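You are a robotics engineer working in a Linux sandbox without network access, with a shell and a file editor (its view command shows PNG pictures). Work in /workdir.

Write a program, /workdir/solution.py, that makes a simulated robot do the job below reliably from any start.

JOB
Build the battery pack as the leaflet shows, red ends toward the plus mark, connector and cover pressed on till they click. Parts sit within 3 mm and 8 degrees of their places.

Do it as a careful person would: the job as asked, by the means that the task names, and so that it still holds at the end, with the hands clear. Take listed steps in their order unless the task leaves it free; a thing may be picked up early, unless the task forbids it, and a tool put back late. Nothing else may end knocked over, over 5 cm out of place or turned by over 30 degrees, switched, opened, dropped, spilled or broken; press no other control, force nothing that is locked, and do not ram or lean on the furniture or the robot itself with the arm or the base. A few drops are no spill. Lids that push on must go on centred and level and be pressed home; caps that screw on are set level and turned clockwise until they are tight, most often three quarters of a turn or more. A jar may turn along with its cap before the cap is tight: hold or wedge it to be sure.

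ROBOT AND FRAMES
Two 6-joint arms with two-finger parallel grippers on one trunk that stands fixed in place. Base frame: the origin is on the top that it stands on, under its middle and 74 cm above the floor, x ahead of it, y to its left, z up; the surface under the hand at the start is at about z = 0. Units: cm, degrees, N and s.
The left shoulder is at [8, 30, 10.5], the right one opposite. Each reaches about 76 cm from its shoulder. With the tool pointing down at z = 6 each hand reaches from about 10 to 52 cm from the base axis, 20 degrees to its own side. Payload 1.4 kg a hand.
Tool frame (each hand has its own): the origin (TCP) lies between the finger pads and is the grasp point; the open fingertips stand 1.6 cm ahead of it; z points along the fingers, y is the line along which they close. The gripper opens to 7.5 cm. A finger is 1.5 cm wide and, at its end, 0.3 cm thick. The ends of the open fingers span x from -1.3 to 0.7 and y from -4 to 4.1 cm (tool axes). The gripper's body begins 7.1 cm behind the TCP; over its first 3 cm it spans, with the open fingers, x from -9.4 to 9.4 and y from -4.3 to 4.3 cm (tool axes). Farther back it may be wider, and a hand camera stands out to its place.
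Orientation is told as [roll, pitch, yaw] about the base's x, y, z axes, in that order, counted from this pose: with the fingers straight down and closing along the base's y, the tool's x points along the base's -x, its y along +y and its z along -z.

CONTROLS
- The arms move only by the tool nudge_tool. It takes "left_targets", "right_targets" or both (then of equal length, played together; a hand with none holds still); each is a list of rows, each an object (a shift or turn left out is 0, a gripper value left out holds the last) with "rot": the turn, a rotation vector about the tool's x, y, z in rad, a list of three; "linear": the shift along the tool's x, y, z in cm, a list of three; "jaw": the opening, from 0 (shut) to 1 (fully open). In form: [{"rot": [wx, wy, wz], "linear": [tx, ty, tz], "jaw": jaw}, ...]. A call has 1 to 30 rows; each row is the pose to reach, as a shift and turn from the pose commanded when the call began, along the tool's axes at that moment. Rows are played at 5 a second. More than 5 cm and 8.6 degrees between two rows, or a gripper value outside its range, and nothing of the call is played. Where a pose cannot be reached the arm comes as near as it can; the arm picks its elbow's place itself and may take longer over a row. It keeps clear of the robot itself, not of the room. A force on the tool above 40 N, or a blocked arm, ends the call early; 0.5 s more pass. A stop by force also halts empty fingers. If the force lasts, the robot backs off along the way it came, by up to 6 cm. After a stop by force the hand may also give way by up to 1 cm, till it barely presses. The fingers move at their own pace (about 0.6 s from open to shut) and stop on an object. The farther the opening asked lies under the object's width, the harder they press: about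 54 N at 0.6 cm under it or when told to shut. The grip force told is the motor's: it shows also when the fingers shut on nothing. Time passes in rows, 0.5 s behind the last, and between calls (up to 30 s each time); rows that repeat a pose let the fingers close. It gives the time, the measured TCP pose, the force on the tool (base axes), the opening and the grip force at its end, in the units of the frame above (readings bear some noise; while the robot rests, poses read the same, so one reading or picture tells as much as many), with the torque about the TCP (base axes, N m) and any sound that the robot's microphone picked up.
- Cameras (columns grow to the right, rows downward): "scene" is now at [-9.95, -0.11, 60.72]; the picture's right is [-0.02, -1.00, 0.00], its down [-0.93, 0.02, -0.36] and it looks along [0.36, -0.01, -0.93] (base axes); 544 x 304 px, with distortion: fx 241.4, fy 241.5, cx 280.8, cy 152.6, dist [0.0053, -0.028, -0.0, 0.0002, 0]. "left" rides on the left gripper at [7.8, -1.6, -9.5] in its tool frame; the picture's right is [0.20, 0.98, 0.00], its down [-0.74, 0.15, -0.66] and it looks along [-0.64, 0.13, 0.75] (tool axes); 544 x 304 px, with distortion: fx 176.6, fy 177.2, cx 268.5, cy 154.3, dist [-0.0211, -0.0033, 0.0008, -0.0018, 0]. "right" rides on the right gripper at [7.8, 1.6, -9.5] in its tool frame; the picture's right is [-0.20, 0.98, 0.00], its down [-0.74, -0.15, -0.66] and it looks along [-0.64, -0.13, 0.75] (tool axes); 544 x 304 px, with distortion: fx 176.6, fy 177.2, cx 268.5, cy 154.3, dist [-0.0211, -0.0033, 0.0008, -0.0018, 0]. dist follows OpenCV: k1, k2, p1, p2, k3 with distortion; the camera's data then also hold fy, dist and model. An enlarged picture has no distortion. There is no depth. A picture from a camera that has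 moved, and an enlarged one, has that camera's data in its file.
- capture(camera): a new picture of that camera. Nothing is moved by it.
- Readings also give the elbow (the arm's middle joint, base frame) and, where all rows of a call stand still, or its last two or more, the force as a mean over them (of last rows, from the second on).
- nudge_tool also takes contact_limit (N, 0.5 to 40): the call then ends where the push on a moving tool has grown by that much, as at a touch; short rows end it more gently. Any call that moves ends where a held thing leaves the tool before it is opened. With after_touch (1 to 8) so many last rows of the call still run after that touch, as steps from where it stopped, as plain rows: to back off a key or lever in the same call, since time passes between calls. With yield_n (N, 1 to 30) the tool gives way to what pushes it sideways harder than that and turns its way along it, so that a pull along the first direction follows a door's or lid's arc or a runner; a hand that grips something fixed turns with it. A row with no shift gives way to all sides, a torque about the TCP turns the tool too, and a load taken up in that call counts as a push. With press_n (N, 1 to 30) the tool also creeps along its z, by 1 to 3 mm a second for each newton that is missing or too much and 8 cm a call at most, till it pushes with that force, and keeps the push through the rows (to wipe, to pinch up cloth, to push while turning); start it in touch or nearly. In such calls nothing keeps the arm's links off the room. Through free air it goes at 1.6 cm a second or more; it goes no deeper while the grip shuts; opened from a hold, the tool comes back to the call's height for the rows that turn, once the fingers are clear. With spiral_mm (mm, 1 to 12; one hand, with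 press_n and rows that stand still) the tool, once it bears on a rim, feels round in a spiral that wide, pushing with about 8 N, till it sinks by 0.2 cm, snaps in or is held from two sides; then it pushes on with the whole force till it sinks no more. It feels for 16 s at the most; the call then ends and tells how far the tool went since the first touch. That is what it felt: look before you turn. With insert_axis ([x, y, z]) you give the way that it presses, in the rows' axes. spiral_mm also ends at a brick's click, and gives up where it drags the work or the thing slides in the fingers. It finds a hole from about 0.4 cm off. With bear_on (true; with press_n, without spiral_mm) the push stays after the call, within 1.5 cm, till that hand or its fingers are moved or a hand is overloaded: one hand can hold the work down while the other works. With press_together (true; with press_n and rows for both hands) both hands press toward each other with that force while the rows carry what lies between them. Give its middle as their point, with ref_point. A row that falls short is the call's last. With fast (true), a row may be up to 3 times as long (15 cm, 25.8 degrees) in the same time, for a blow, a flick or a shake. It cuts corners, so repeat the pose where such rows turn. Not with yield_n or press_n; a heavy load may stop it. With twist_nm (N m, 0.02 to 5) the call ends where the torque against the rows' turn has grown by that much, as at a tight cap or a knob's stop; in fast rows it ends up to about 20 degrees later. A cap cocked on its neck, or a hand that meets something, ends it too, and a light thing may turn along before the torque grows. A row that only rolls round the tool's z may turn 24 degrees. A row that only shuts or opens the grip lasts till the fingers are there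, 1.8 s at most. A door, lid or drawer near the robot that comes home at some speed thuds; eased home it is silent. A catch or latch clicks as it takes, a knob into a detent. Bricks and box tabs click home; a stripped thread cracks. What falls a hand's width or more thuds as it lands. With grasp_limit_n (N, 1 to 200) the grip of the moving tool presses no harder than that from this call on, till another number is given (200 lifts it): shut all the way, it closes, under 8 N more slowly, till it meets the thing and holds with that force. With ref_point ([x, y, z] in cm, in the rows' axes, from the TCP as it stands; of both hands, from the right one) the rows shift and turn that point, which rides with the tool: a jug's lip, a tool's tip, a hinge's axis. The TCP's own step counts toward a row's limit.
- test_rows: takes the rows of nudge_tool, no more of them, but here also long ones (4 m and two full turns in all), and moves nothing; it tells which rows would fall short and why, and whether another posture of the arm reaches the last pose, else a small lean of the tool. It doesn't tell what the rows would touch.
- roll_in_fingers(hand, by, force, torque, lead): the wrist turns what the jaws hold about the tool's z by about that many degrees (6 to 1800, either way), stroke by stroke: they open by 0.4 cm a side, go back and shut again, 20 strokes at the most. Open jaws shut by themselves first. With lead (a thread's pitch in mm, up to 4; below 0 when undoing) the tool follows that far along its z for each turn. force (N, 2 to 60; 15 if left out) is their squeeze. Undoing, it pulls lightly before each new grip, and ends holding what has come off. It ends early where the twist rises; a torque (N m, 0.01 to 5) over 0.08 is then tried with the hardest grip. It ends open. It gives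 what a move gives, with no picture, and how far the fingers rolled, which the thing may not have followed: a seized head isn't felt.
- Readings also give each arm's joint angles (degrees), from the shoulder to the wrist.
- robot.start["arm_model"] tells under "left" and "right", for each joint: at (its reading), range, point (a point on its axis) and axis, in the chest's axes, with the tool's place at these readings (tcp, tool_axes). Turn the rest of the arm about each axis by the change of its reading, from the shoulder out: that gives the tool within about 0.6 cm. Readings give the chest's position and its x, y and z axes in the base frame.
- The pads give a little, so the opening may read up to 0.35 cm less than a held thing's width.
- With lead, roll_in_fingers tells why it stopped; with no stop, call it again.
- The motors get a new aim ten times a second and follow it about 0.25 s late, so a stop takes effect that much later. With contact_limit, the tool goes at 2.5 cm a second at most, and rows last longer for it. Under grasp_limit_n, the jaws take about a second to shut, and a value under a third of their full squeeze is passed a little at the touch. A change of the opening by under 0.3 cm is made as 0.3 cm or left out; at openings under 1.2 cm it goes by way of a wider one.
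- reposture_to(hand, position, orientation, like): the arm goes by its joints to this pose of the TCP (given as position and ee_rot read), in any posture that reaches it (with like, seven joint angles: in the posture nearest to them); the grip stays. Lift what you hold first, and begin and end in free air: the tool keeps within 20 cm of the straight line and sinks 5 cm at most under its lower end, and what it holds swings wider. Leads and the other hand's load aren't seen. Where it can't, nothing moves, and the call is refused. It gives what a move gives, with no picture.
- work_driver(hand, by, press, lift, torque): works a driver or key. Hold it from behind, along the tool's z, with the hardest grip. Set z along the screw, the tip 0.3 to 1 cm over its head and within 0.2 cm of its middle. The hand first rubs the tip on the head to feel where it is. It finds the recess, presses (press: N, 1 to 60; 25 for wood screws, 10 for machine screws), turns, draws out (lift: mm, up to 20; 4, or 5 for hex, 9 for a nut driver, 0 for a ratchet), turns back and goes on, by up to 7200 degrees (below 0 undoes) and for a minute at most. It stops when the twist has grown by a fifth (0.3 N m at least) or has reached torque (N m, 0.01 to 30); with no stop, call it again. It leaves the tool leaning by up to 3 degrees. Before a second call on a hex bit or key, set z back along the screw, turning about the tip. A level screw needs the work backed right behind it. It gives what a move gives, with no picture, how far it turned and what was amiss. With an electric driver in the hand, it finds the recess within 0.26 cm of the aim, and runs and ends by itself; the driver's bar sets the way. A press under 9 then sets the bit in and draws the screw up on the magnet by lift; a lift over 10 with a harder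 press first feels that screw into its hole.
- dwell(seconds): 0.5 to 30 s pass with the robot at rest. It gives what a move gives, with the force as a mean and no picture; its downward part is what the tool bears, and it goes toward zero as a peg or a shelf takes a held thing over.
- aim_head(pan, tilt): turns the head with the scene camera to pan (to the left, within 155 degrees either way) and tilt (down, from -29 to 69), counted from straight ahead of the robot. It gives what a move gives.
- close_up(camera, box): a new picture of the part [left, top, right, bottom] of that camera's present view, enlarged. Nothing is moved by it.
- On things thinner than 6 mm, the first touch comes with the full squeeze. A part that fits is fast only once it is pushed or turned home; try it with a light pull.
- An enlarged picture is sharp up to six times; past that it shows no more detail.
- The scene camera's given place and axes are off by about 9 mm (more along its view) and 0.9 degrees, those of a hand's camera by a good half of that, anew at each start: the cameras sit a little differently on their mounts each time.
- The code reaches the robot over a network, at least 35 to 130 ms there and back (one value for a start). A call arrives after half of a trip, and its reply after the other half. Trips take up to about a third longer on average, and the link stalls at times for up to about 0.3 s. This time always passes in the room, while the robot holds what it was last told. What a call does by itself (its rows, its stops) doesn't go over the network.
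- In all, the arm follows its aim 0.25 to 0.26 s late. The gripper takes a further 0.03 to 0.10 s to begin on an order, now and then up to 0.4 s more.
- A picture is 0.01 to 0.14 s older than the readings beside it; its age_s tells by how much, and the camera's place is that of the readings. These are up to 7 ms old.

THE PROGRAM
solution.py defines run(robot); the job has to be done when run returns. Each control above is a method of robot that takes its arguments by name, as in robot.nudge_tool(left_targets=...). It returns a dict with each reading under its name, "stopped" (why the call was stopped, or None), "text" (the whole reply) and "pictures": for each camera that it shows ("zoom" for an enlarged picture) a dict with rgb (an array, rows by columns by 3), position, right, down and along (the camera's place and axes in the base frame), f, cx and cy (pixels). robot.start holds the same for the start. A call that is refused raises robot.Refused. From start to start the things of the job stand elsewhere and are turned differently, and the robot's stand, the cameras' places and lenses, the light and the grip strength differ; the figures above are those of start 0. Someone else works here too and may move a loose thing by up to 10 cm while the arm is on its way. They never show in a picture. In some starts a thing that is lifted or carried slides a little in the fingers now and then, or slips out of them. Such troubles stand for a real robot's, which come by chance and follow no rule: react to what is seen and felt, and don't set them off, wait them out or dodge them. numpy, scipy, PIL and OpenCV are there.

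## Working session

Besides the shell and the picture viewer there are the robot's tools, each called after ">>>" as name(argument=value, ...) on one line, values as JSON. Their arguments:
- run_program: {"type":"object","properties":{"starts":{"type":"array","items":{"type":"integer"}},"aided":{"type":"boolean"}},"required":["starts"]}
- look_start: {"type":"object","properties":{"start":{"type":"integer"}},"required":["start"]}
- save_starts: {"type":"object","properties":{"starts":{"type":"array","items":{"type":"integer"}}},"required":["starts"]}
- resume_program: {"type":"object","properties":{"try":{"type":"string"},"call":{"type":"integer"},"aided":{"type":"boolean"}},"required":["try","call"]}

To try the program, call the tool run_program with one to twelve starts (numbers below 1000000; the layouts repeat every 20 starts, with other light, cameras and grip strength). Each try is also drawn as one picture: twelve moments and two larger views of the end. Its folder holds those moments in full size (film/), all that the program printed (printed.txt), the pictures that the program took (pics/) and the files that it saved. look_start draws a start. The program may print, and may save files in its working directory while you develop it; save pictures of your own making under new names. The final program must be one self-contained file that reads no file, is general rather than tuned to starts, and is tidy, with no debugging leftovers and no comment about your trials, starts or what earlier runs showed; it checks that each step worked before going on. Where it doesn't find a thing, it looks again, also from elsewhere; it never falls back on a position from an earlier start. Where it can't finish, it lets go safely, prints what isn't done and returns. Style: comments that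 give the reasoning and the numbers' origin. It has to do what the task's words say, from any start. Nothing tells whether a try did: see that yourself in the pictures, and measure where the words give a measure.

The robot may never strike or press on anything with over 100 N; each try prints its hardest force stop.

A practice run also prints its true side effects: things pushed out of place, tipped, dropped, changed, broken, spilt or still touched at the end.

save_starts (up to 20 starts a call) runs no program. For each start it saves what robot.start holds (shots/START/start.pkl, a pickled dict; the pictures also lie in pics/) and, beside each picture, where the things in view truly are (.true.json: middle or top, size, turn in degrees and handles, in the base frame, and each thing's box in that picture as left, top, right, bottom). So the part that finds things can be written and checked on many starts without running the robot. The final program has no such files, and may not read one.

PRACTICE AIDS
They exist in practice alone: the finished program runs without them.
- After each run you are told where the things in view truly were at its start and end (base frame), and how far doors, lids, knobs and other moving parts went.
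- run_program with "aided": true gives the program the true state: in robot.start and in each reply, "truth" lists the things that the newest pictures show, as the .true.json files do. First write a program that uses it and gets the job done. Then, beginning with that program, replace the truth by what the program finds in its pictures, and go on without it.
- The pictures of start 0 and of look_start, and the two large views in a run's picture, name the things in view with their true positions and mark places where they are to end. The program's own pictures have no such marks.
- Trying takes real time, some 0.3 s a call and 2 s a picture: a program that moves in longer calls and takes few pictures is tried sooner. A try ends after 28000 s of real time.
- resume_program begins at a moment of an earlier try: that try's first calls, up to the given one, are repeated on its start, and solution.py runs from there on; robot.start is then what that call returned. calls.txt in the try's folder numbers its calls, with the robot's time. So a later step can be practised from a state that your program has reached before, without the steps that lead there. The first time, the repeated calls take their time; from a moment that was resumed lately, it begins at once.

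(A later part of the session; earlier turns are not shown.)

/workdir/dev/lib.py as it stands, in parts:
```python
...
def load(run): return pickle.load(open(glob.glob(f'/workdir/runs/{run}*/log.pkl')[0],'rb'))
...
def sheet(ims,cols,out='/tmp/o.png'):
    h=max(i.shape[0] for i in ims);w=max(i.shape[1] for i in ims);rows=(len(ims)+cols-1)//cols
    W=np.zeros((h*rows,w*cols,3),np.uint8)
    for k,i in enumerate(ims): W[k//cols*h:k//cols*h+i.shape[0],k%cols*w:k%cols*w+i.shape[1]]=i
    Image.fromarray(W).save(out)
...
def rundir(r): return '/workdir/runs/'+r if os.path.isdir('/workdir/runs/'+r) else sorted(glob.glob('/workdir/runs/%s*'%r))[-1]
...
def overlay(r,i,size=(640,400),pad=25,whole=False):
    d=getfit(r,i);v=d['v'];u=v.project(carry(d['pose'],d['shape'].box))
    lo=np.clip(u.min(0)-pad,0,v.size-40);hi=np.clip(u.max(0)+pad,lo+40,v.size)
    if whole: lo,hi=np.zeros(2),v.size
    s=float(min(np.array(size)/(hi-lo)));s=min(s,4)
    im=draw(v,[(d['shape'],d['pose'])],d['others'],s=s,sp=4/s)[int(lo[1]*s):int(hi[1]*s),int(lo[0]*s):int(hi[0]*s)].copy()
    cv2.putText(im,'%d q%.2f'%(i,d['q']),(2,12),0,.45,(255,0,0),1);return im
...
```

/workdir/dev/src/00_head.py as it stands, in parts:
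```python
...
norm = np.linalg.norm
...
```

```bash
cd /workdir; grep -n "" runs/037_start25/notes.txt | sed -n '/plan/,$p' | head -90 | cut -c1-220
```

```text
34:[56] plan right board [  4.46 -23.43   0.9 ] grasp [0.73 0.   1.79] [-0.28  0.   -0.96] seat [2.4 0.  2.1]
35:[56] pick right board t=93
36:[58]    identify board [(0.29, 4.2, -23.7)]
37:[58]    sighted [np.float64(0.62), np.float64(0.63)] [-0.26 -0.31 -0.   -1.12 -0.24 -0.44]
38:[68]    sound -0.08
39:[71]    gap 0 -> 0.38 51.0
40:[72]    load q0.69 q0.59 [ 0.1   0.03  0.    0.01 -0.   -1.16] [ 0.49 -0.   -0.36  0.   -2.72 -0.02] 
41:[73] place right board t=110
42:[75]    fit94 anchor jig q0.84 n1025 [ 0.08  0.07 -0.03  0.11  0.01  0.02  0.01]
43:[75]    load q0.56 q0.54 [ 0.01  0.   -0.    0.01 -0.   -0.02] [ 0.06 -0.   -0.04  0.01 -0.6  -0.  ] 
44:[75]    miss [0.09 0.22 2.21]
45:[78]    fit98 anchor jig q0.86 n959 [-0.01  0.01  0.03  0.07  0.03  0.02  0.01]
46:[78]    load q0.39 q0.41 [-0.01 -0.    0.    0.   -0.    0.  ] [-0.02 -0.    0.01  0.   -0.2   0.01] 
47:[78]    miss [0.04 0.08 0.1 ]
48:[82] left [ 0.18 -0.12  1.2   0.53 -1.52 -0.06] 0 0
49:[84]    fit102 anchor jig q0.86 n965 [ 0.03 -0.05  0.    0.03  0.06 -0.1   0.01]
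50:[84]    load q0.40 q0.41 [-0.09 -0.    0.    0.   -0.   -0.01] [ 0.33  0.   -0.43  0.   -3.53  0.  ] 
51:[84]    miss [0.13 0.08 0.15]
52:[94] left [-0.01 -0.    0.1   0.41 -0.33 -0.02] 0 0
53:[95]    gap 1.25 -> 1.27 0.1
54:[98]    fit106 anchor jig q0.77 n1480 [-0.07  0.1   0.04 -0.05 -0.18  0.02  0.01]
55:[98]    fit108 inspect board q0.31 n115 [ 0.03 -0.   -0.41 -0.   -5.74  0.    0.05]
56:[98] seated board [-0.   -0.03 -0.41 -5.74  0.    0.  ] 0.31
57:[106]    gap 0 -> 0.38 51.1
58:[109]    fit109 anchor jig q0.83 n1036 [ 0.1  -0.05  0.   -0.02  0.05 -0.03  0.01]
59:[109]    load q0.43 q0.47 [-0.19  0.   -0.    0.   -0.01 -0.03] [-0.15 -0.    0.01 -0.   -2.08 -0.02] 
60:[109]    miss [0.18 0.1  2.27]
61:[112]    fit113 anchor jig q0.86 n1006 [-0.01 -0.06 -0.05  0.1   0.06 -0.1   0.01]
62:[112]    load q0.40 q0.55 [ 0.01 -0.    0.   -0.   -0.   -0.01] [ 0.77  0.   -0.84  0.01 -5.31  0.  ] 
63:[112]    miss [0.05 0.02 0.15]
64:[117] left [ 0.07  0.16  0.97  0.7  -0.92 -0.09] 0 0
65:[119]    fit117 anchor jig q0.87 n1017 [-0.03  0.05  0.01 -0.02  0.    0.09  0.01]
66:[119]    load q0.34 q0.44 [-0.01  0.   -0.    0.   -0.01 -0.04] [ 0.56 -0.   -0.54  0.   -4.88 -0.01] 
67:[119]    miss [0.14 0.18 0.2 ]
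68:[124] left [ 0.09  0.08  0.98  1.13 -0.62  0.06] 0 0
69:[126]    fit121 anchor jig q0.85 n1021 [ 0.02 -0.02  0.01  0.01 -0.01 -0.01  0.01]
70:[126]    load q0.28 q0.57 [-0.01  0.01 -0.    0.01 -0.01 -0.05] [ 0.64  0.   -0.66  0.01 -5.13 -0.  ] SLID
71:[126]    miss [0.06 1.04 1.4 ]
72:[129]    fit125 anchor jig q0.89 n962 [-0.04  0.11 -0.   -0.01  0.06  0.18  0.01]
73:[129]    load q0.46 q0.50 [-0.01 -0.01  0.   -0.02  0.01  0.03] [-0.08 -0.    0.17 -0.    0.59 -0.  ] 
74:[129]    miss [0.09 0.15 0.03]
75:[138] left [-0.01 -0.13 -0.09  0.1  -0.13  0.27] -0.14 0
76:[139]    gap 1.25 -> 1.27 0.1
77:[142]    fit129 anchor jig q0.76 n1498 [-0.02  0.03  0.02  0.02 -0.18 -0.08  0.01]
78:[142]    fit131 inspect board q0.31 n87 [ 0.   -0.   -1.03  0.    2.31 -0.   -0.02]
79:[142] seated board [-0.   -0.   -1.03  2.31 -0.   -0.  ] 0.31
80:[148]    gap 0 -> 0.0 35.5
81:[149]    gap 2.65 -> 2.59 0.1
82:[149] TROUBLE the fingers didn't close on the board
83:[164]    identify cover [(0.83, 9.4, 13.2), (0.09, 12.7, 8.9), (0.07, 16.6, 10.7), (0.09, 18.0, 4.9)]
84:[164]    identify cell [(0.42, -12.7, -0.6), (0.46, -12.4, 17.7), (0.47, -12.4, 13.2), (0.52, -12.4, 4.0), (0.5, -12.4, 8.6), (0.57, -12.4, 22.4), (0.14, -13.3, 15.3), (0.2, -15.0, 10.8), (0.06, -12.6, 20.1)]
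85:[164]    identify board [(0.14, 3.9, -0.7)]
86:[164]    identify connector [(0.61, -2.4, -23.4)]
87:[164]    identify blue plate [(0.45, -12.3, -16.9)]
88:[164]    identify white plate [(0.63, -12.3, -6.3), (0.64, -12.3, -22.1), (0.16, -43.3, 19.2), (0.11, -8.2, 38.7), (0.14, -11.2, 30.7), (0.11, -6.9, 32.1), (0.1, -7.9, 32.7), (0.09, -7.4, 38.6), (0.12, -8.4, 32.3)]
89:[164]    identify red plate [(0.49, -12.3, -11.7), (0.04, -45.9, -0.8), (0.15, -43.8, 0.9), (0.06, -45.8, 0.1), (0.15, -46.4, -7.8), (0.15, -45.9, 12.1), (0.15, -43.8, -9.7), (0.13, -43.8, 9.2), (0.09, -10.0, 37.4)]
90:[164] survey base [-36.63  -5.36   0.  ] 3 2 [('cover', 9.4, 13.2), ('cell', -12.4, 22.4), ('cell', -12.4, 4.0), ('cell', -12.4, 8.6), ('cell', -12.4, 13.2), ('cell', -12.4, 17.7), ('cell', -12.7, -0.6), ('connector',
91:[164] comb t=196
92:[171]    identify board []
93:[177]    identify board [(0.22, 6.4, -3.6), (0.08, 6.4, 0.2), (0.12, 5.4, -4.5), (0.09, 4.6, 1.4), (0.1, 5.4, -7.2), (0.04, 5.9, -3.6), (0.06, 6.0, 0.0), (0.08, 5.0, -8.1), (0.07, 3.9, -6.0)]
94:[183]    identify board []
95:[189]    identify board [(0.28, 4.4, -2.7), (0.05, -14.0, 46.8), (0.05, 3.5, -5.3), (0.02, -14.3, 38.1), (0.04, 0.2, 2.2)]
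96:[189] plan left board [ 4.4  -2.73  0.9 ] grasp [-0.52  0.    1.8 ] [ 0.14 -0.   -0.99] seat [2.4 0.  2.1]
97:[189] pick left board t=221
98:[192]    identify board [(0.54, 2.9, -1.3)]
99:[192]    sighted [np.float64(0.69), np.float64(0.69)] [ -1.51   1.46   0.    -0.     0.21 176.29]
100:[202]    gap 0 -> 1.29 50.2
101:[203]    gap 2.65 -> 2.7 0.6
102:[203] TROUBLE the fingers didn't close on the board
103:[217]    identify cover [(0.83, 9.4, 13.2), (0.1, 13.5, 8.4), (0.08, 16.9, 10.3)]
104:[217]    identify cell [(0.44, -12.7, -0.6), (0.47, -12.4, 13.2), (0.47, -12.4, 17.7), (0.54, -12.4, 4.0), (0.5, -12.4, 8.6), (0.6, -12.4, 22.4), (0.11, -13.3, 15.5), (0.1, -13.7, 10.5), (0.08, -12.6, 20.0)]
105:[217]    identify board [(0.13, 3.9, -0.7)]
106:[217]    identify connector [(0.61, -2.4, -23.4)]
107:[217]    identify blue plate [(0.43, -12.3, -16.9)]
108:[217]    identify white plate [(0.61, -12.3, -6.3), (0.64, -12.3, -22.1), (0.17, -43.3, 18.3), (0.13, -7.4, 38.7), (0.02, -42.0, 19.0), (0.14, -8.2, 31.6), (0.13, -8.0, 31.7)]
109:[217]    identify red plate [(0.49, -12.3, -11.7), (0.02, -45.9, -0.8), (0.16, -43.8, 0.9), (0.06, -45.7, 0.5), (0.16, -45.9, 12.1), (0.16, -46.3, -7.8), (0.15, -43.8, -9.7), (0.13, -43.8, 9.3), (0.12, -43.8, 4.7)]
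110:[217] survey base [-36.63  -5.36   0.  ] 3 2 [('cover', 9.4, 13.2), ('cell', -12.4, 22.4), ('cell', -12.4, 4.0), ('cell', -12.4, 8.6), ('cell', -12.4, 13.2), ('cell', -12.4, 17.7), ('cell', -12.7, -0.6), ('connector'
111:[217] comb t=247
112:[224]    identify board []
113:[230]    identify board [(0.22, 6.4, -3.7), (0.11, 6.1, -2.6), (0.17, 6.2, -7.3), (0.11, 4.9, -6.1), (0.09, 4.5, 2.6), (0.1, 4.9, -8.1), (0.08, 4.0, -5.9), (0.13, 4.0, -6.9), (0.03, 3.3, -0.4)]
114:[236]    identify board [(0.03, -10.5, 42.0)]
115:[242]    identify board [(0.27, 4.5, -2.2), (0.04, -14.0, 45.9), (0.12, 5.3, -6.2), (0.05, 0.3, 1.5), (0.08, 3.4, -4.5), (0.04, -14.1, 39.8), (0.04, 2.4, -9.3)]
116:[242] plan right board [ 4.51 -2.21  0.9 ] grasp [3.13 0.   1.79] [-0.28  0.   -0.96] seat [2.4 0.  2.1]
117:[242] pick right board t=273
118:[245]    identify board [(0.81, 2.8, 1.4), (0.43, 3.0, -3.2)]
119:[245]    sighted [np.float64(1.0), np.float64(1.0)] [-1.69  3.6   0.   -0.24 -0.02 -4.69]
120:[245] TROUBLE the board has been moved
121:[259]    identify cover [(0.83, 9.4, 13.2), (0.07, 16.9, 10.4)]
122:[259]    identify cell [(0.45, -12.7, -0.6), (0.46, -12.4, 17.7), (0.47, -12.4, 13.2), (0.52, -12.4, 4.0), (0.48, -12.4, 8.6), (0.6, -12.4, 22.4)]
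123:[259]    identify board [(0.14, 3.9, -0.7)]
```

```bash
cd /workdir; cat > dev/hist.py <<'E'
"truth history of a part while held: hist.py run key a b"
import sys,pickle,glob,numpy as np
sys.path.insert(0,'/workdir/dev')
np.set_printoptions(precision=2,suppress=True,linewidth=200,floatmode='fixed',sign=' ')
CASE={0:(28.6,0),1:(38.6,0),2:(38.6,5),3:(38.6,0),4:(38.6,0),5:(38.6,5),6:(38.6,5),7:(38.6,-10),8:(38.6,-10),9:(38.6,0),10:(33.6,-5),11:(33.6,0),12:(33.6,0),13:(38.6,5),14:(33.6,-5),15:(38.6,0),16:(38.6,0),17:(38.6,0),18:(38.6,10),19:(33.6,-5)}
d=sorted(glob.glob('/workdir/runs/%s*'%sys.argv[1]))[0]
C=pickle.load(open(d+'/calls.pkl','rb'));c=CASE[int(d.split('start')[1])%20];J=np.array([c[0]-.35,c[1],0])
last=None
for i in range(int(sys.argv[3]),int(sys.argv[4])+1):
    n,k,r=C[i-1]
    T=[t for t in r.get('truth',[]) if sys.argv[2] in t['name']]
    if not T: continue
    P=r['est'][0][1]@r['est'][0][2] if r.get('est') else None
    if P is not None: last=P[:3,3]
    t=min(T,key=lambda t:np.linalg.norm(t['centre']-J-last)) if last is not None else T[0]
    s='%d %s true %s turn %s tilt %s'%(i,n[:5],np.array(t['centre'])-J,t.get('turn'),t.get('tilt'))
    if P is not None: s+=' | est %s pitch %.1f roll %.1f err(part axes) %s'%(P[:3,3],np.degrees(np.arcsin(P[2,0])),np.degrees(np.arcsin(P[2,1])),(t['centre']-J-P[:3,3])@P[:3,:3])
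    print(s)
E
python3 - <<'E'
import pickle
C=pickle.load(open('/workdir/runs/037_start25/calls.pkl','rb'))
print([t for t in C[71][2]['truth'] if 'board' in t['name']])
E
python3 dev/hist.py 037_start25 protection 57 150
```

```text
[{'name': 'protection board', 'centre': [42.6, -18.4, 0.9], 'size': [12.0, 0.5, 1.8], 'yaw': 101.0, 'tilt': 1, 'foot_top_z': [0.0, 1.9]}]
57 nudge true [  4.45 -23.40   0.90] turn None tilt 0
58 close true [  4.45 -23.40   0.90] turn None tilt 0
59 nudge true [  4.45 -23.40   0.90] turn None tilt 0
60 nudge true [  4.45 -23.40   0.90] turn None tilt 0
61 nudge true [  4.45 -23.40   0.90] turn None tilt 0
62 nudge true [  4.45 -23.40   0.90] turn None tilt 0
63 nudge true [  4.45 -23.40   0.90] turn None tilt 0
64 nudge true [  4.45 -23.40   0.90] turn None tilt 0
65 nudge true [  4.45 -23.40   0.90] turn None tilt 0
66 nudge true [  4.45 -23.40   0.90] turn None tilt 0
67 nudge true [  4.45 -23.40   0.90] turn None tilt 0
68 repos true [  4.45 -23.40   0.90] turn None tilt 0
69 nudge true [  4.45 -23.40   0.90] turn None tilt 0
70 nudge true [  4.45 -23.40   0.90] turn None tilt 0
71 nudge true [  4.35 -23.40   0.90] turn None tilt 1
72 close true [  4.35 -23.40   0.90] turn None tilt 1 | est [  4.14 -23.68   0.82] pitch 1.2 roll -0.3 err(part axes) [-0.23  0.26  0.09]
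73 nudge true [  4.35 -23.40   5.60] turn None tilt 1 | est [  4.15 -23.68   5.53] pitch 1.2 roll -0.5 err(part axes) [-0.24  0.24  0.08]
74 nudge true [ 2.35 -0.10  5.50] turn None tilt 1 | est [ 2.40 -0.22  5.63] pitch -0.1 roll 0.1 err(part axes) [-0.12 -0.05 -0.13]
75 close true [ 2.35 -0.10  5.50] turn None tilt 1 | est [ 2.40 -0.22  5.63] pitch -0.1 roll 0.1 err(part axes) [-0.12 -0.05 -0.13]
76 nudge true [ 2.45  0.00  2.90] turn None tilt 1 | est [ 2.37 -0.24  3.06] pitch 0.2 roll -0.2 err(part axes) [-0.24  0.08 -0.16]
77 nudge true [ 2.45  0.00  3.40] turn None tilt 1 | est [ 2.42 -0.12  3.57] pitch 0.0 roll -0.0 err(part axes) [-0.12  0.03 -0.17]
78 close true [ 2.45  0.00  3.40] turn None tilt 1 | est [ 2.42 -0.12  3.57] pitch 0.0 roll -0.0 err(part axes) [-0.12  0.03 -0.17]
79 nudge true [ 2.55  0.10  3.40] turn None tilt 1 | est [ 2.38 -0.05  3.48] pitch 0.1 roll -0.0 err(part axes) [-0.15  0.17 -0.08]
80 nudge true [ 2.55  0.10  3.20] turn None tilt 1 | est [ 2.54 -0.04  3.26] pitch -0.5 roll 0.8 err(part axes) [-0.14  0.01 -0.06]
81 nudge true [ 2.65  0.10  3.20] turn None tilt 2 | est [ 2.55 -0.06  3.22] pitch -0.6 roll 1.4 err(part axes) [-0.16  0.10 -0.02]
82 repos true [ 2.55  0.10  3.20] turn None tilt 2 | est [ 2.58 -0.12  3.30] pitch -0.5 roll 1.5 err(part axes) [-0.21 -0.03 -0.10]
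83 nudge true [ 2.55  0.00  3.40] turn None tilt 2 | est [ 2.54  0.06  3.35] pitch -0.4 roll 1.3 err(part axes) [ 0.06  0.02  0.05]
84 close true [ 2.55  0.00  3.40] turn None tilt 2 | est [ 2.54  0.06  3.35] pitch -0.4 roll 1.3 err(part axes) [ 0.06  0.02  0.05]
85 nudge true [ 2.45  0.10  3.80] turn None tilt 1 | est [ 2.48  0.08  3.71] pitch -0.4 roll 0.9 err(part axes) [-0.02 -0.03  0.09]
86 nudge true [ 2.35  0.10  3.60] turn None tilt 1 | est [ 2.45  0.01  3.58] pitch -0.0 roll 0.2 err(part axes) [-0.09 -0.10  0.02]
87 nudge true [ 2.35  0.00  3.40] turn None tilt 1 | est [ 2.39 -0.14  3.31] pitch 0.3 roll 0.0 err(part axes) [-0.14 -0.04  0.09]
88 nudge true [ 2.25  0.00  3.60] turn None tilt 1 | est [ 2.34 -0.05  3.50] pitch -0.1 roll -0.4 err(part axes) [-0.05 -0.09  0.10]
89 nudge true [ 2.35  0.00  3.30] turn None tilt 1 | est [ 2.37 -0.01  3.26] pitch -0.1 roll -0.1 err(part axes) [-0.01 -0.02  0.04]
90 nudge true [ 2.35  0.00  3.30] turn None tilt 1 | est [ 2.37 -0.06  3.24] pitch -0.0 roll -0.2 err(part axes) [-0.06 -0.02  0.06]
91 nudge true [ 2.35 -0.10  3.50] turn None tilt 1 | est [ 2.35 -0.12  3.43] pitch 0.1 roll -0.1 err(part axes) [-0.02  0.00  0.07]
92 nudge true [ 2.35 -0.10  2.90] turn None tilt 1 | est [ 2.36 -0.11  2.83] pitch -0.2 roll 0.2 err(part axes) [-0.01 -0.01  0.07]
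93 nudge true [ 2.45 -0.10  2.20] turn None tilt 1 | est [ 2.34  0.00  2.13] pitch -0.3 roll 0.3 err(part axes) [ 0.10  0.12  0.07]
94 repos true [ 2.45 -0.10  2.30] turn None tilt 1 | est [ 2.39 -0.00  2.20] pitch -0.4 roll 0.3 err(part axes) [ 0.10  0.06  0.10]
95 nudge true [ 2.45 -0.10  2.10] turn None tilt 0 | est [ 2.42 -0.02  2.16] pitch -0.4 roll 0.3 err(part axes) [ 0.08  0.03 -0.06]
96 nudge true [ 2.45 -0.10  2.10] turn None tilt 0
97 nudge true [ 2.45 -0.10  2.10] turn None tilt 0
98 close true [ 2.45 -0.10  2.10] turn None tilt 0
99 nudge true [ 2.45 -0.10  2.10] turn None tilt 0
100 nudge true [ 2.45 -0.10  2.10] turn None tilt 0
101 nudge true [ 2.45 -0.10  2.10] turn None tilt 0
102 nudge true [ 2.45 -0.10  2.10] turn None tilt 0
103 nudge true [ 2.45 -0.10  2.10] turn None tilt 0
104 nudge true [ 2.45 -0.10  2.10] turn None tilt 0
105 nudge true [ 2.45 -0.10  2.10] turn None tilt 0
106 nudge true [ 2.35  0.00  2.20] turn None tilt 5
107 nudge true [ 2.35 -0.10  5.90] turn None tilt 5 | est [ 2.41 -0.06  5.84] pitch -0.6 roll 0.6 err(part axes) [ 0.04 -0.06  0.06]
108 nudge true [ 2.35 -0.10  5.70] turn None tilt 4 | est [ 2.37 -0.01  5.69] pitch -0.3 roll 0.3 err(part axes) [ 0.09 -0.02  0.01]
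109 close true [ 2.35 -0.10  5.70] turn None tilt 4 | est [ 2.37 -0.01  5.69] pitch -0.3 roll 0.3 err(part axes) [ 0.09 -0.02  0.01]
110 nudge true [ 2.45  0.00  3.20] turn None tilt 4 | est [ 2.39 -0.13  3.17] pitch 0.1 roll -0.0 err(part axes) [-0.13  0.06  0.03]
111 nudge true [ 2.45  0.00  3.60] turn None tilt 4 | est [ 2.35 -0.11  3.55] pitch -0.0 roll -0.0 err(part axes) [-0.11  0.10  0.05]
112 close true [ 2.45  0.00  3.60] turn None tilt 4 | est [ 2.35 -0.11  3.55] pitch -0.0 roll -0.0 err(part axes) [-0.11  0.10  0.05]
113 nudge true [ 2.45  0.00  3.60] turn None tilt 3 | est [ 2.35 -0.04  3.59] pitch 0.1 roll 0.0 err(part axes) [-0.04  0.10  0.01]
114 nudge true [ 2.45  0.00  3.60] turn None tilt 3 | est [ 2.37 -0.05  3.59] pitch 0.1 roll 0.0 err(part axes) [-0.05  0.08  0.01]
115 nudge true [ 2.55  0.00  3.00] turn None tilt 3 | est [ 2.39  0.09  2.98] pitch -0.3 roll 0.4 err(part axes) [ 0.09  0.16  0.02]
116 nudge true [ 2.55  0.10  3.00] turn None tilt 4 | est [ 2.46  0.14  2.95] pitch -0.7 roll 0.9 err(part axes) [ 0.04  0.09  0.05]
117 repos true [ 2.55  0.10  3.10] turn None tilt 4 | est [ 2.47  0.16  3.07] pitch -0.7 roll 0.9 err(part axes) [ 0.06  0.08  0.03]
118 nudge true [ 2.55  0.10  3.60] turn None tilt 4 | est [ 2.47  0.16  3.57] pitch -0.8 roll 1.0 err(part axes) [ 0.06  0.08  0.03]
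119 close true [ 2.55  0.10  3.60] turn None tilt 4 | est [ 2.47  0.16  3.57] pitch -0.8 roll 1.0 err(part axes) [ 0.06  0.08  0.03]
120 nudge true [ 2.55  0.10  3.50] turn None tilt 3 | est [ 2.45  0.00  3.53] pitch -0.2 roll 0.4 err(part axes) [-0.10  0.10 -0.03]
121 nudge true [ 2.45  0.00  3.50] turn None tilt 3 | est [ 2.44 -0.08  3.45] pitch 0.2 roll 0.1 err(part axes) [-0.08  0.01  0.05]
122 nudge true [ 2.55  0.10  3.00] turn None tilt 3 | est [ 2.49  0.02  2.99] pitch -0.4 roll 0.3 err(part axes) [-0.08  0.06  0.01]
123 nudge true [ 2.55  0.10  3.00] turn None tilt 3 | est [ 2.48  0.03  2.98] pitch -1.0 roll 0.6 err(part axes) [-0.07  0.07  0.02]
124 repos true [ 2.55  0.10  3.10] turn None tilt 3 | est [ 2.49  0.08  3.08] pitch -1.1 roll 0.6 err(part axes) [-0.02  0.06  0.02]
125 nudge true [ 2.45  0.00  3.30] turn None tilt 2 | est [ 2.38 -0.04  3.30] pitch -0.8 roll 0.4 err(part axes) [-0.04  0.07  0.00]
126 close true [ 2.45  0.00  3.30] turn None tilt 2 | est [ 2.38 -0.04  3.30] pitch -0.8 roll 0.4 err(part axes) [-0.04  0.07  0.00]
127 nudge true [ 2.55 -1.10  4.40] turn None tilt 6 | est [ 2.49 -0.30  3.69] pitch -0.2 roll -0.0 err(part axes) [ 0.80  0.06  0.71]
128 nudge true [ 2.55 -1.00  4.10] turn None tilt 6 | est [ 2.43 -0.24  3.42] pitch -0.1 roll -0.1 err(part axes) [ 0.76  0.12  0.68]
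129 close true [ 2.55 -1.00  4.10] turn None tilt 6 | est [ 2.43 -0.24  3.42] pitch -0.1 roll -0.1 err(part axes) [ 0.76  0.12  0.68]
130 nudge true [ 2.45 -0.90  4.10] turn None tilt 6 | est [ 2.36 -0.23  3.44] pitch -0.1 roll -0.1 err(part axes) [ 0.67  0.09  0.66]
131 nudge true [ 2.45 -0.90  4.10] turn None tilt 6 | est [ 2.36 -0.23  3.43] pitch -0.1 roll -0.1 err(part axes) [ 0.67  0.09  0.67]
132 nudge true [ 2.55 -0.80  4.20] turn None tilt 6 | est [ 2.53 -0.18  3.50] pitch 0.1 roll 0.4 err(part axes) [ 0.62  0.02  0.70]
133 nudge true [ 2.55 -0.70  4.20] turn None tilt 6 | est [ 2.49 -0.13  3.51] pitch -0.2 roll 0.2 err(part axes) [ 0.57  0.07  0.70]
134 nudge true [ 2.35 -0.80  4.10] turn None tilt 6 | est [ 2.33 -0.19  3.49] pitch 0.2 roll -0.1 err(part axes) [ 0.61  0.02  0.61]
135 nudge true [ 2.45 -0.80  4.00] turn None tilt 6 | est [ 2.42 -0.21  3.34] pitch 0.3 roll -0.2 err(part axes) [ 0.59  0.03  0.66]
136 nudge true [ 2.35 -0.90  2.70] turn None tilt 6 | est [ 2.28 -0.23  2.10] pitch 0.4 roll -0.3 err(part axes) [ 0.68  0.06  0.60]
137 nudge true [ 2.35 -0.60  2.70] turn None tilt 5 | est [ 2.45 -0.16  1.99] pitch -0.1 roll 0.1 err(part axes) [ 0.44 -0.10  0.71]
138 repos true [ 2.35 -0.70  2.70] turn None tilt 5 | est [ 2.39 -0.13  2.01] pitch -0.1 roll 0.1 err(part axes) [ 0.56 -0.04  0.69]
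139 nudge true [ 2.45 -0.70  2.60] turn None tilt 5 | est [ 2.45 -0.09  2.12] pitch -0.2 roll 0.2 err(part axes) [ 0.61 -0.00  0.48]
140 nudge true [ 2.45 -0.70  2.60] turn None tilt 5
141 nudge true [ 2.45 -0.70  2.60] turn None tilt 5
142 close true [ 2.45 -0.70  2.60] turn None tilt 5
143 nudge true [ 2.45 -0.70  2.60] turn None tilt 5
144 nudge true [ 2.45 -0.70  2.60] turn None tilt 5
145 nudge true [ 2.45 -0.70  2.60] turn None tilt 5
146 nudge true [ 2.45 -0.70  2.60] turn None tilt 5
147 nudge true [ 2.45 -0.70  2.60] turn None tilt 5
148 nudge true [ 2.45 -0.60  2.60] turn None tilt 5
149 nudge true [ 2.45 -0.60  2.60] turn None tilt 5
150 nudge true [ 2.45 -0.60  2.60] turn None tilt 5
```

```bash
cd /workdir; cat > /tmp/a.py <<'E'
import sys;sys.path.insert(0,'/workdir/dev')
from lib import *
F=pickle.load(open(rundir('037_start25')+'/fits.pkl','rb'))
for i in range(92,132): 
    if F[i]['shape']=='board': print(i,F[i]['n'],F[i]['by'],round(F[i]['q'],2),F[i]['spread'])
sheet([overlay('037_start25',i,size=(700,420)) for i in (108,97,123,124)],2)
E
OMP_NUM_THREADS=1 python3 /tmp/a.py
```

```text
92 72 <genexpr> 0.59 (0.3, 0.002, 0.3, 0.02, 3, 0.02)
93 72 <genexpr> 0.69 (0.15, 0.04, 0.003, 0.03, 0.03, 0.3)
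96 75 <genexpr> 0.54 (0.3, 0.002, 0.3, 0.02, 3, 0.02)
97 75 <genexpr> 0.56 (0.2, 0.002, 0.003, 0.02, 0.02, 0.02)
100 78 <genexpr> 0.41 (0.3, 0.002, 0.3, 0.02, 3, 0.02)
101 78 <genexpr> 0.39 (0.2, 0.002, 0.003, 0.02, 0.02, 0.02)
104 84 <genexpr> 0.41 (0.3, 0.002, 0.3, 0.02, 3, 0.02)
105 84 <genexpr> 0.4 (0.2, 0.002, 0.003, 0.02, 0.02, 0.02)
108 98 inspect 0.31 (0.051, 0.003, 0.3, 0.03, 2, 0.03)
111 109 <genexpr> 0.47 (0.3, 0.002, 0.3, 0.02, 3, 0.02)
112 109 <genexpr> 0.43 (0.2, 0.002, 0.003, 0.02, 0.02, 0.02)
115 112 <genexpr> 0.55 (0.3, 0.002, 0.3, 0.02, 3, 0.02)
116 112 <genexpr> 0.4 (0.2, 0.002, 0.003, 0.02, 0.02, 0.02)
119 119 <genexpr> 0.44 (0.3, 0.002, 0.3, 0.02, 3, 0.02)
120 119 <genexpr> 0.34 (0.2, 0.002, 0.003, 0.02, 0.02, 0.02)
123 126 <genexpr> 0.57 (0.3, 0.002, 0.3, 0.02, 3, 0.02)
124 126 <genexpr> 0.28 (0.2, 0.002, 0.003, 0.02, 0.02, 0.02)
127 129 <genexpr> 0.5 (0.3, 0.002, 0.3, 0.02, 3, 0.02)
128 129 <genexpr> 0.46 (0.2, 0.002, 0.003, 0.02, 0.02, 0.02)
131 142 inspect 0.31 (0.051, 0.003, 0.3, 0.03, 2, 0.03)
```

View /tmp/o.png

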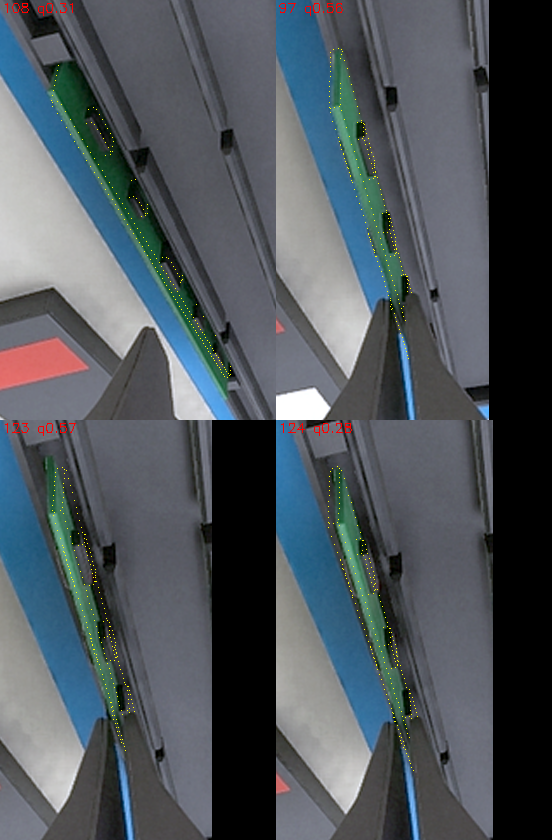

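```bash
cd /workdir; cat > dev/slides.py <<'E'
"jumps of the held part relative to the hand between consecutive calls (truth)"
import sys,pickle,glob,re,numpy as np
np.set_printoptions(precision=2,suppress=True,linewidth=200,floatmode='fixed',sign=' ')
CASE={0:(28.6,0),1:(38.6,0),2:(38.6,5),3:(38.6,0),4:(38.6,0),5:(38.6,5),6:(38.6,5),7:(38.6,-10),8:(38.6,-10),9:(38.6,0),10:(33.6,-5),11:(33.6,0),12:(33.6,0),13:(38.6,5),14:(33.6,-5),15:(38.6,0),16:(38.6,0),17:(38.6,0),18:(38.6,10),19:(33.6,-5)}
tot=0
for pre in sys.argv[1:]:
  for d in sorted(glob.glob('/workdir/runs/%s*'%pre)):
    try: C=pickle.load(open(d+'/calls.pkl','rb'))
    except Exception: continue
    c=CASE[int(d.split('start')[1])%20];J=np.array([c[0]-.35,c[1],0]);prev=None;out=[]
    for i,(n,k,r) in enumerate(C):
        if not r.get('est'): prev=None;continue
        name,H,G=r['est'][0];key=name.split()[0];P=H@G
        T=[t for t in r.get('truth',[]) if re.search('^battery|contact plate|protection',t['name']) and key in t['name'].split()[-1 if 'plate' not in name else 0]]
        if not T or n=='reposture_to': continue
        t=min(T,key=lambda t:np.linalg.norm(t['centre']-J-P[:3,3]))
        p=np.array(t['centre'])-J;local=(p-H[:3,3])@P[:3,:3];tilt=(t['tilt']+45)%90-45
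        if prev is None: tot+=1
        if prev is not None and n=='nudge_tool' and 'cell' not in name+'x'*0:
            dl=local-prev[0]
            if abs(dl[2])>.24 or abs(tilt-prev[1])>2.5 or np.linalg.norm(dl[:2])>.55: out.append('%d %s z%.1f>%.1f d%s tilt %d>%d'%(i+1,name[:5],prev[2],p[2],dl,prev[1],tilt))
        elif prev is not None and n=='nudge_tool':
            dl=local-prev[0]
            if abs(dl[2])>.24 or np.linalg.norm(dl[:2])>.55: out.append('%d %s z%.1f>%.1f d%s'%(i+1,name[:5],prev[2],p[2],dl))
        prev=local,tilt,p[2]
    if out: print(d.split('/')[-1],*out,sep='\n    ')
print(tot)
E
python3 dev/slides.py 037 032 | head -120
```

```text
037_start20
    73 board z5.2>5.4 d[-0.26 -0.06  0.47] tilt 0>1
    102 blue  z6.2>5.4 d[-0.04  0.03 -0.12] tilt 3>0
    226 cell z2.9>2.1 d[ 0.06 -0.08 -0.77]
    250 cell z2.4>2.1 d[ 0.00 -0.12 -0.32]
    277 cell z2.6>2.1 d[-0.02  0.07 -0.58]
    305 cell z2.8>2.1 d[ 0.00  0.15 -0.72]
    332 cell z2.3>2.1 d[-0.03  0.11 -0.31]
    353 cell z0.9>0.9 d[ 0.01  1.18 -0.06]
    367 cell z5.8>5.3 d[-0.11  0.43 -0.26]
037_start24
    94 blue  z5.1>5.3 d[-0.01  0.20  0.42] tilt 0>1
    126 white z2.2>2.1 d[-0.01 -0.07 -0.12] tilt 3>0
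    206 cell z2.4>2.1 d[ 0.02 -0.15 -0.34]
    230 cell z2.5>2.1 d[ 0.09  0.17 -0.45]
    258 cell z2.7>2.1 d[-0.08  0.12 -0.64]
    309 cell z5.5>5.2 d[-0.11 -0.31  0.35]
    322 cell z2.8>2.1 d[-0.01  0.01 -0.72]
    341 cell z4.9>6.2 d[-0.05 -0.11  0.66]
    353 cell z2.6>2.1 d[-0.01 -0.18 -0.51]
037_start25
    127 board z3.3>4.4 d[ 0.37 -0.01 -0.03] tilt 2>6
    483 board z3.5>2.7 d[ 0.06  0.12 -0.78] tilt 6>5
    494 board z2.7>2.7 d[-0.17 -0.12 -1.65] tilt 5>5
    496 board z2.7>2.7 d[ 0.08  0.06  2.06] tilt 5>5
    505 board z2.7>2.7 d[ 0.10  0.02  1.32] tilt 5>5
037_start27
    268 cell z2.7>2.1 d[-0.16  0.14 -0.60]
    296 cell z2.4>2.1 d[-0.05  0.13 -0.31]
    325 cell z2.5>2.1 d[-0.01 -0.00 -0.39]
    350 cell z2.7>2.1 d[ 0.13  0.25 -0.62]
    377 cell z2.5>2.1 d[ 0.00 -0.19 -0.40]
    401 cell z2.6>2.1 d[ 0.11  0.08 -0.56]
    452 cover z5.0>5.3 d[-0.06  0.08 -0.31] tilt 1>0
037_start28
    224 cell z2.6>2.1 d[ 0.03 -0.16 -0.51]
    253 cell z2.8>2.1 d[-0.11 -0.10 -0.74]
    283 cell z2.6>2.1 d[ 0.06  0.11 -0.52]
    316 cell z2.5>2.1 d[-0.03 -0.11 -0.41]
    342 cell z2.5>2.1 d[-0.02  0.21 -0.48]
    369 cell z2.7>2.1 d[-0.02 -0.15 -0.61]
    429 cover z5.6>4.8 d[-0.26 -0.11 -0.55] tilt 0>1
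    446 cover z4.6>5.3 d[-0.07 -0.06  0.48] tilt 1>0
037_start29
    70 board z5.8>5.5 d[ 0.11 -0.13 -0.43] tilt 0>0
    99 blue  z5.5>5.3 d[-0.27  0.06  0.41] tilt 2>1
    157 white z2.9>3.0 d[ 0.06 -0.08 -0.25] tilt 1>1
    404 cell z2.6>2.1 d[ 0.05 -0.11 -0.52]
    428 cell z2.5>2.1 d[ 0.01 -0.22 -0.48]
    444 cell z5.8>5.4 d[-0.30  0.17 -0.30]
    452 cell z2.6>2.1 d[-0.01 -0.21 -0.57]
    475 cell z2.4>2.1 d[-0.02 -0.17 -0.32]
    495 cell z5.2>5.3 d[-0.05 -0.21  0.52]
    508 cell z2.7>2.1 d[-0.02 -0.06 -0.59]
    525 cell z5.6>5.7 d[ 0.30 -0.13  0.28]
    527 cell z5.7>4.4 d[-0.24  0.10 -0.33]
    534 cell z2.5>2.1 d[-0.05 -0.16 -0.50]
037_start31
    220 cell z5.1>5.4 d[-0.06 -0.05  0.25]
    235 cell z2.7>2.1 d[-0.19  0.22 -0.64]
    261 cell z2.5>2.1 d[-0.02  0.11 -0.45]
    291 cell z2.6>2.1 d[-0.03 -0.06 -0.53]
    315 cell z2.4>2.1 d[-0.03 -0.11 -0.37]
    335 cell z5.8>5.2 d[-0.01 -0.18  0.24]
    348 cell z2.6>2.1 d[-0.03 -0.03 -0.51]
    366 cell z5.3>5.5 d[ 0.34  0.05  0.31]
    377 cell z2.5>2.1 d[-0.04 -0.09 -0.41]
037_start33
    69 board z5.9>5.5 d[ 0.18  0.30 -0.32] tilt 1>1
    98 blue  z5.7>5.6 d[ 0.38 -0.15  0.57] tilt 1>1
    125 white z5.4>5.6 d[ 0.05  0.11  0.26] tilt 1>1
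    152 white z6.6>6.4 d[ 0.12 -0.12 -0.03] tilt 1>7
    161 white z2.4>2.1 d[-0.03  0.03 -0.28] tilt 8>0
    222 cell z2.6>2.1 d[ 0.03 -0.02 -0.51]
    245 cell z2.4>2.1 d[ 0.04 -0.11 -0.36]
    274 cell z2.5>2.1 d[ 0.02  0.19 -0.45]
    301 cell z2.4>2.1 d[-0.03 -0.07 -0.33]
    329 cell z2.5>2.1 d[-0.05  0.10 -0.44]
    354 cell z2.5>2.1 d[ 0.03  0.15 -0.45]
    395 conne z5.5>5.3 d[ 0.35 -0.41 -0.25] tilt 0>6
    396 conne z5.3>4.9 d[-0.15  0.15 -0.28] tilt 6>1
    415 conne z5.1>5.5 d[ 0.16  0.09  0.56] tilt 1>1
    453 cover z5.6>4.8 d[-0.15 -0.04 -0.27] tilt 0>1
037_start34
    288 cell z2.5>2.1 d[-0.02  0.04 -0.47]
    310 cell z2.5>2.1 d[ 0.04  0.22 -0.47]
    327 cell z5.1>5.6 d[-0.03  0.05  0.27]
    340 cell z2.4>2.1 d[-0.06  0.20 -0.37]
    356 cell z5.3>5.5 d[-0.19  0.00  0.31]
    364 cell z2.5>2.1 d[-0.05  0.18 -0.45]
    387 cell z2.5>2.1 d[ 0.04 -0.08 -0.40]
    406 cell z5.7>5.3 d[ 0.09 -0.26  0.31]
    421 cell z2.5>2.1 d[ 0.14 -0.11 -0.53]
037_start37
    98 blue  z6.2>5.9 d[ 0.10 -0.07 -0.10] tilt 1>5
    239 blue  z1.1>0.9 d[-0.03 -0.01 -0.24] tilt 4>0
    293 white z5.7>5.9 d[-0.06 -0.14  0.26] tilt 1>1
    383 cell z2.4>2.1 d[ 0.04 -0.11 -0.34]
    411 cell z2.5>2.1 d[-0.06 -0.11 -0.41]
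    442 cell z2.6>2.1 d[-0.05 -0.22 -0.50]
    493 cell z5.7>5.3 d[-0.03 -0.26  0.32]
    506 cell z2.6>2.1 d[ 0.02 -0.11 -0.51]
    530 cell z2.4>2.1 d[-0.09 -0.12 -0.33]
037_start38
    74 board z5.5>6.8 d[-0.38 -0.30 -0.27] tilt 1>3
    108 blue  z5.0>5.5 d[ 0.26 -0.37  0.48] tilt 2>1
    134 white z5.2>5.2 d[-0.56 -0.03  0.51] tilt 0>1
    187 red p z5.3>5.8 d[-0.13 -0.37  0.26] tilt 2>2
    228 cell z2.4>2.1 d[-0.02  0.10 -0.35]
    256 cell z2.5>2.1 d[ 0.07  0.15 -0.40]
    283 cell z2.4>2.1 d[ 0.06  0.07 -0.30]
    307 cell z2.6>2.1 d[ 0.00  0.13 -0.49]
    331 cell z2.5>2.1 d[ 0.08  0.06 -0.47]
037_start39
    73 board z4.8>5.5 d[-0.24 -0.10  0.42] tilt 1>1
    90 board z3.1>2.6 d[ 0.04 -0.05 -0.54] tilt 1>5
    158 board z1.5>1.0 d[ 0.18 -0.03  0.13] tilt 5>0
    188 board z5.3>5.7 d[ 0.17  0.11  0.36] tilt 1>1
    210 blue  z5.7>5.5 d[-0.39 -0.23 -0.27] tilt 0>0
    295 red p z5.7>3.6 d[-0.13 -0.21 -0.26] tilt 0>0Exception ignored on flushing sys.stdout:
BrokenPipeError: [Errno 32] Broken pipe
```

```bash
cd /workdir; python3 dev/hist.py 037_start33 "white contact" 148 163 | cut -c1-150; awk -F'[][]' '$2>=140 && $2<=170' runs/037_start33/notes.txt | grep -v anchor | cut -c1-170; python3 dev/hist.py 037_start33 "connector" 378 402 | cut -c1-150;  awk -F'[][]' '$2>=358 && $2<=415' runs/037_start33/notes.txt | grep -v "anchor\|identify" | cut -c1-170
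```

```text
148 nudge true [-0.35  3.50  2.10] turn None tilt 0
149 nudge true [-0.35  3.50  2.10] turn None tilt 0
150 close true [-12.35 -22.10   1.40] turn None tilt 1 | est [-12.38 -22.11   1.24] pitch 0.1 roll -0.2 err(part axes) [ 0.03  0.01  0.16]
151 nudge true [-12.45 -22.20   6.60] turn None tilt 1 | est [-12.39 -22.21   5.84] pitch -7.9 roll -0.2 err(part axes) [-0.16  0.01  0.75]
152 nudge true [-0.45 -3.70  6.40] turn None tilt 7 | est [-0.41 -3.58  5.69] pitch -0.4 roll 0.2 err(part axes) [-0.04 -0.11  0.71]
153 close true [-0.45 -3.70  6.40] turn None tilt 7 | est [-0.41 -3.58  5.69] pitch -0.4 roll 0.2 err(part axes) [-0.04 -0.11  0.71]
154 nudge true [-0.65 -3.60  4.30] turn None tilt 7 | est [-0.44 -3.57  3.66] pitch -0.0 roll 0.2 err(part axes) [-0.21 -0.03  0.64]
155 nudge true [-0.65 -3.50  4.30] turn None tilt 7 | est [-0.48 -3.50  3.63] pitch 0.1 roll 0.2 err(part axes) [-0.17  0.00  0.67]
156 close true [-0.65 -3.50  4.30] turn None tilt 7 | est [-0.48 -3.50  3.63] pitch 0.1 roll 0.2 err(part axes) [-0.17  0.00  0.67]
157 nudge true [-0.75 -3.50  4.00] turn None tilt 7 | est [-0.50 -3.53  3.35] pitch 0.0 roll 0.0 err(part axes) [-0.25  0.03  0.65]
158 nudge true [-0.55 -3.50  3.10] turn None tilt 7 | est [-0.36 -3.49  2.40] pitch 0.5 roll 0.1 err(part axes) [-0.19 -0.00  0.70]
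159 nudge true [-0.45 -3.50  2.40] turn None tilt 8 | est [-0.27 -3.53  1.76] pitch 0.8 roll 0.0 err(part axes) [-0.18  0.03  0.64]
160 repos true [-0.45 -3.50  2.40] turn None tilt 8 | est [-0.22 -3.59  1.73] pitch 0.8 roll -0.1 err(part axes) [-0.23  0.09  0.67]
161 nudge true [-0.45 -3.50  2.10] turn None tilt 0 | est [-0.24 -3.57  1.74] pitch 0.8 roll -0.1 err(part axes) [-0.21  0.07  0.36]
162 nudge true [-0.45 -3.50  2.10] turn None tilt 0
163 nudge true [-0.45 -3.50  2.10] turn None tilt 0
[142]    identify white plate [(0.24, -12.5, -22.0), (0.18, -12.7, -22.0)]
[142]    sighted [np.float64(0.59), np.float64(0.6)] [-0.09  0.05  0.   -0.02 -0.09  0.94]
[147]    sound -0.16
[149]    gap 0 -> 0.3 56.0
[150]    load q0.51 q0.76 [ 0.06  0.07  0.    0.01 -0.   -0.81] [-0.02  0.   -0.56 -0.    7.78  0.  ] SLID
[151] place right white plate t=198
[153]    load q0.70 q0.80 [ 0.24 -0.01  0.   -0.02  0.    0.01] [-0.06  0.    0.51 -0.   -7.58 -0.01] 
[153]    miss [0.28 0.13 2.28]
[156]    load q0.70 q0.79 [ 0.   -0.01  0.   -0.02  0.    0.  ] [-0.23  0.    0.42 -0.   -7.24 -0.  ] 
[156]    miss [0.07 0.04 0.14]
[160] left [ 0.15 -0.04 -0.37 -0.1  -0.77 -0.15] 0 0
[161]    gap 1.19 -> 1.19 0.1
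[164]    fit176 inspect white plate q0.98 n58 [-0.11 -0.    0.04 -0.   -0.5  -0.01  0.  ]
[164] seated white plate [-0.11 -0.    0.04 -0.   -0.5  -0.01] 0.98
[164] plan right red plate [-12.37 -11.59   1.4 ] grasp [-0.3   0.    1.78] [ 0.  0. -1.] seat [ -0.36 -10.65   2.1 ]
[164] pick right red plate t=214
[166]    identify red plate [(0.77, -12.3, -11.7)]
[166]    sighted [np.float64(0.9), np.float64(0.9)] [   0.03   -0.12   -0.     -0.34   -0.01 -179.33]
378 close true [-19.25 -34.50   0.80] turn None tilt 0
379 close true [-19.25 -34.50   0.80] turn None tilt 0
380 close true [-19.25 -34.50   0.80] turn None tilt 0
381 close true [-19.25 -34.50   0.80] turn None tilt 0
382 close true [-19.25 -34.50   0.80] turn None tilt 0
383 close true [-19.25 -34.50   0.80] turn None tilt 0
384 nudge true [-19.25 -34.50   0.80] turn None tilt 0
385 close true [-19.25 -34.50   0.80] turn None tilt 0
386 nudge true [-19.25 -34.50   0.80] turn None tilt 0
387 nudge true [-19.25 -34.50   0.80] turn None tilt 0
388 nudge true [-19.25 -34.50   0.80] turn None tilt 0
389 repos true [-19.25 -34.50   0.80] turn None tilt 0
390 nudge true [-19.25 -34.50   0.80] turn None tilt 0
391 nudge true [-19.25 -34.50   0.80] turn None tilt 0
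392 nudge true [-19.25 -34.40   0.80] turn None tilt 0
393 close true [-19.25 -34.40   0.80] turn None tilt 0 | est [-19.72 -34.46   0.73] pitch 0.0 roll 0.0 err(part axes) [-0.43  0.18  0.07]
394 nudge true [-19.15 -34.50   5.50] turn None tilt 0 | est [-19.67 -34.41   5.46] pitch 0.1 roll -0.1 err(part axes) [-0.40  0.34  0.04]
395 nudge true [-12.75  -8.10   5.30] turn None tilt 6 | est [-12.76  -8.04   5.52] pitch 2.3 roll 4.6 err(part axes) [-0.05 -0.06 -0.22]
396 nudge true [-20.15   1.70   4.90] turn None tilt 1 | est [-20.06   1.90   5.40] pitch 0.0 roll 0.4 err(part axes) [-0.20  0.08 -0.50]
397 nudge true [-20.15   1.80   1.20] turn None tilt 1 | est [-20.08   2.05   1.64] pitch 0.4 roll 0.3 err(part axes) [-0.26  0.07 -0.44]
398 nudge true [-20.05   1.80   1.10] turn None tilt 1 | est [-20.00   1.97   1.56] pitch 0.1 roll -0.0 err(part axes) [-0.17  0.05 -0.46]
399 nudge true [-19.95   1.90   0.80] turn None tilt 1 | est [-19.81   2.05   1.24] pitch 0.1 roll -1.2 err(part axes) [-0.15  0.15 -0.44]
400 repos true [-19.95   1.90   0.80] turn None tilt 1 | est [-19.82   2.07   1.36] pitch 0.2 roll -1.4 err(part axes) [-0.17  0.14 -0.55]
401 nudge true [-19.95   1.90   0.80] turn None tilt 0 | est [-19.83   2.08   1.34] pitch 0.2 roll -1.4 err(part axes) [-0.18  0.13 -0.53]
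402 nudge true [-19.95   1.90   0.80] turn None tilt 0
[360]    sighted [np.float64(0.87), np.float64(0.87)] [-0.24  0.1  -0.   -0.37  0.54  0.2 ]
[365]    sound -0.14
[368]    gap 0 -> 0.0 39.2
[369]    gap 3.4 -> 3.4 0.1
[369] TROUBLE the fingers didn't close on the connector
[383] survey base [-38.25  -4.05   0.01] 3 2 [('cover', 10.1, 10.2), ('connector', -19.4, -34.6)]
[383] plan right connector [-19.39 -34.61   0.8 ] grasp [-0.    0.15  1.87] [ 0.   -0.28 -0.96] detour seat [-20.    2.    0.8]
[383] pick right connector t=486
[385]    sighted [np.float64(0.98), np.float64(0.99)] [-0.33  0.16 -0.   -0.04  0.05  0.68]
[389]    sound -0.06
[392]    gap 0 -> 3.48 56.4
[393]    load q0.96 q0.96 [-0.1   0.02 -0.   -0.   -0.01  0.48] [-0.04 -0.   -0.16 -0.01 -0.4   0.01] 
[394] set_down right t=504
[401]    gap 5.81 -> 5.78 0.0
[402] plan right connector [-20.    2.    0.8] grasp [-0.3  0.   1.7] [ 0.  0. -1.] seat [  0.   -12.35   2.  ]
[402] pick right connector t=518
[404]    sighted [np.float64(0.89), np.float64(0.89)] [0.38 0.28 0.   0.99 0.   0.19]
[409]    sound 0.39
[412]    gap 0 -> 1.08 56.3
[413]    load q0.79 q0.81 [ 0.05  0.02 -0.    0.    0.02  0.26] [ 0.13 -0.   -0.11 -0.    0.2   0.  ] 
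[414] place right connector t=529
```

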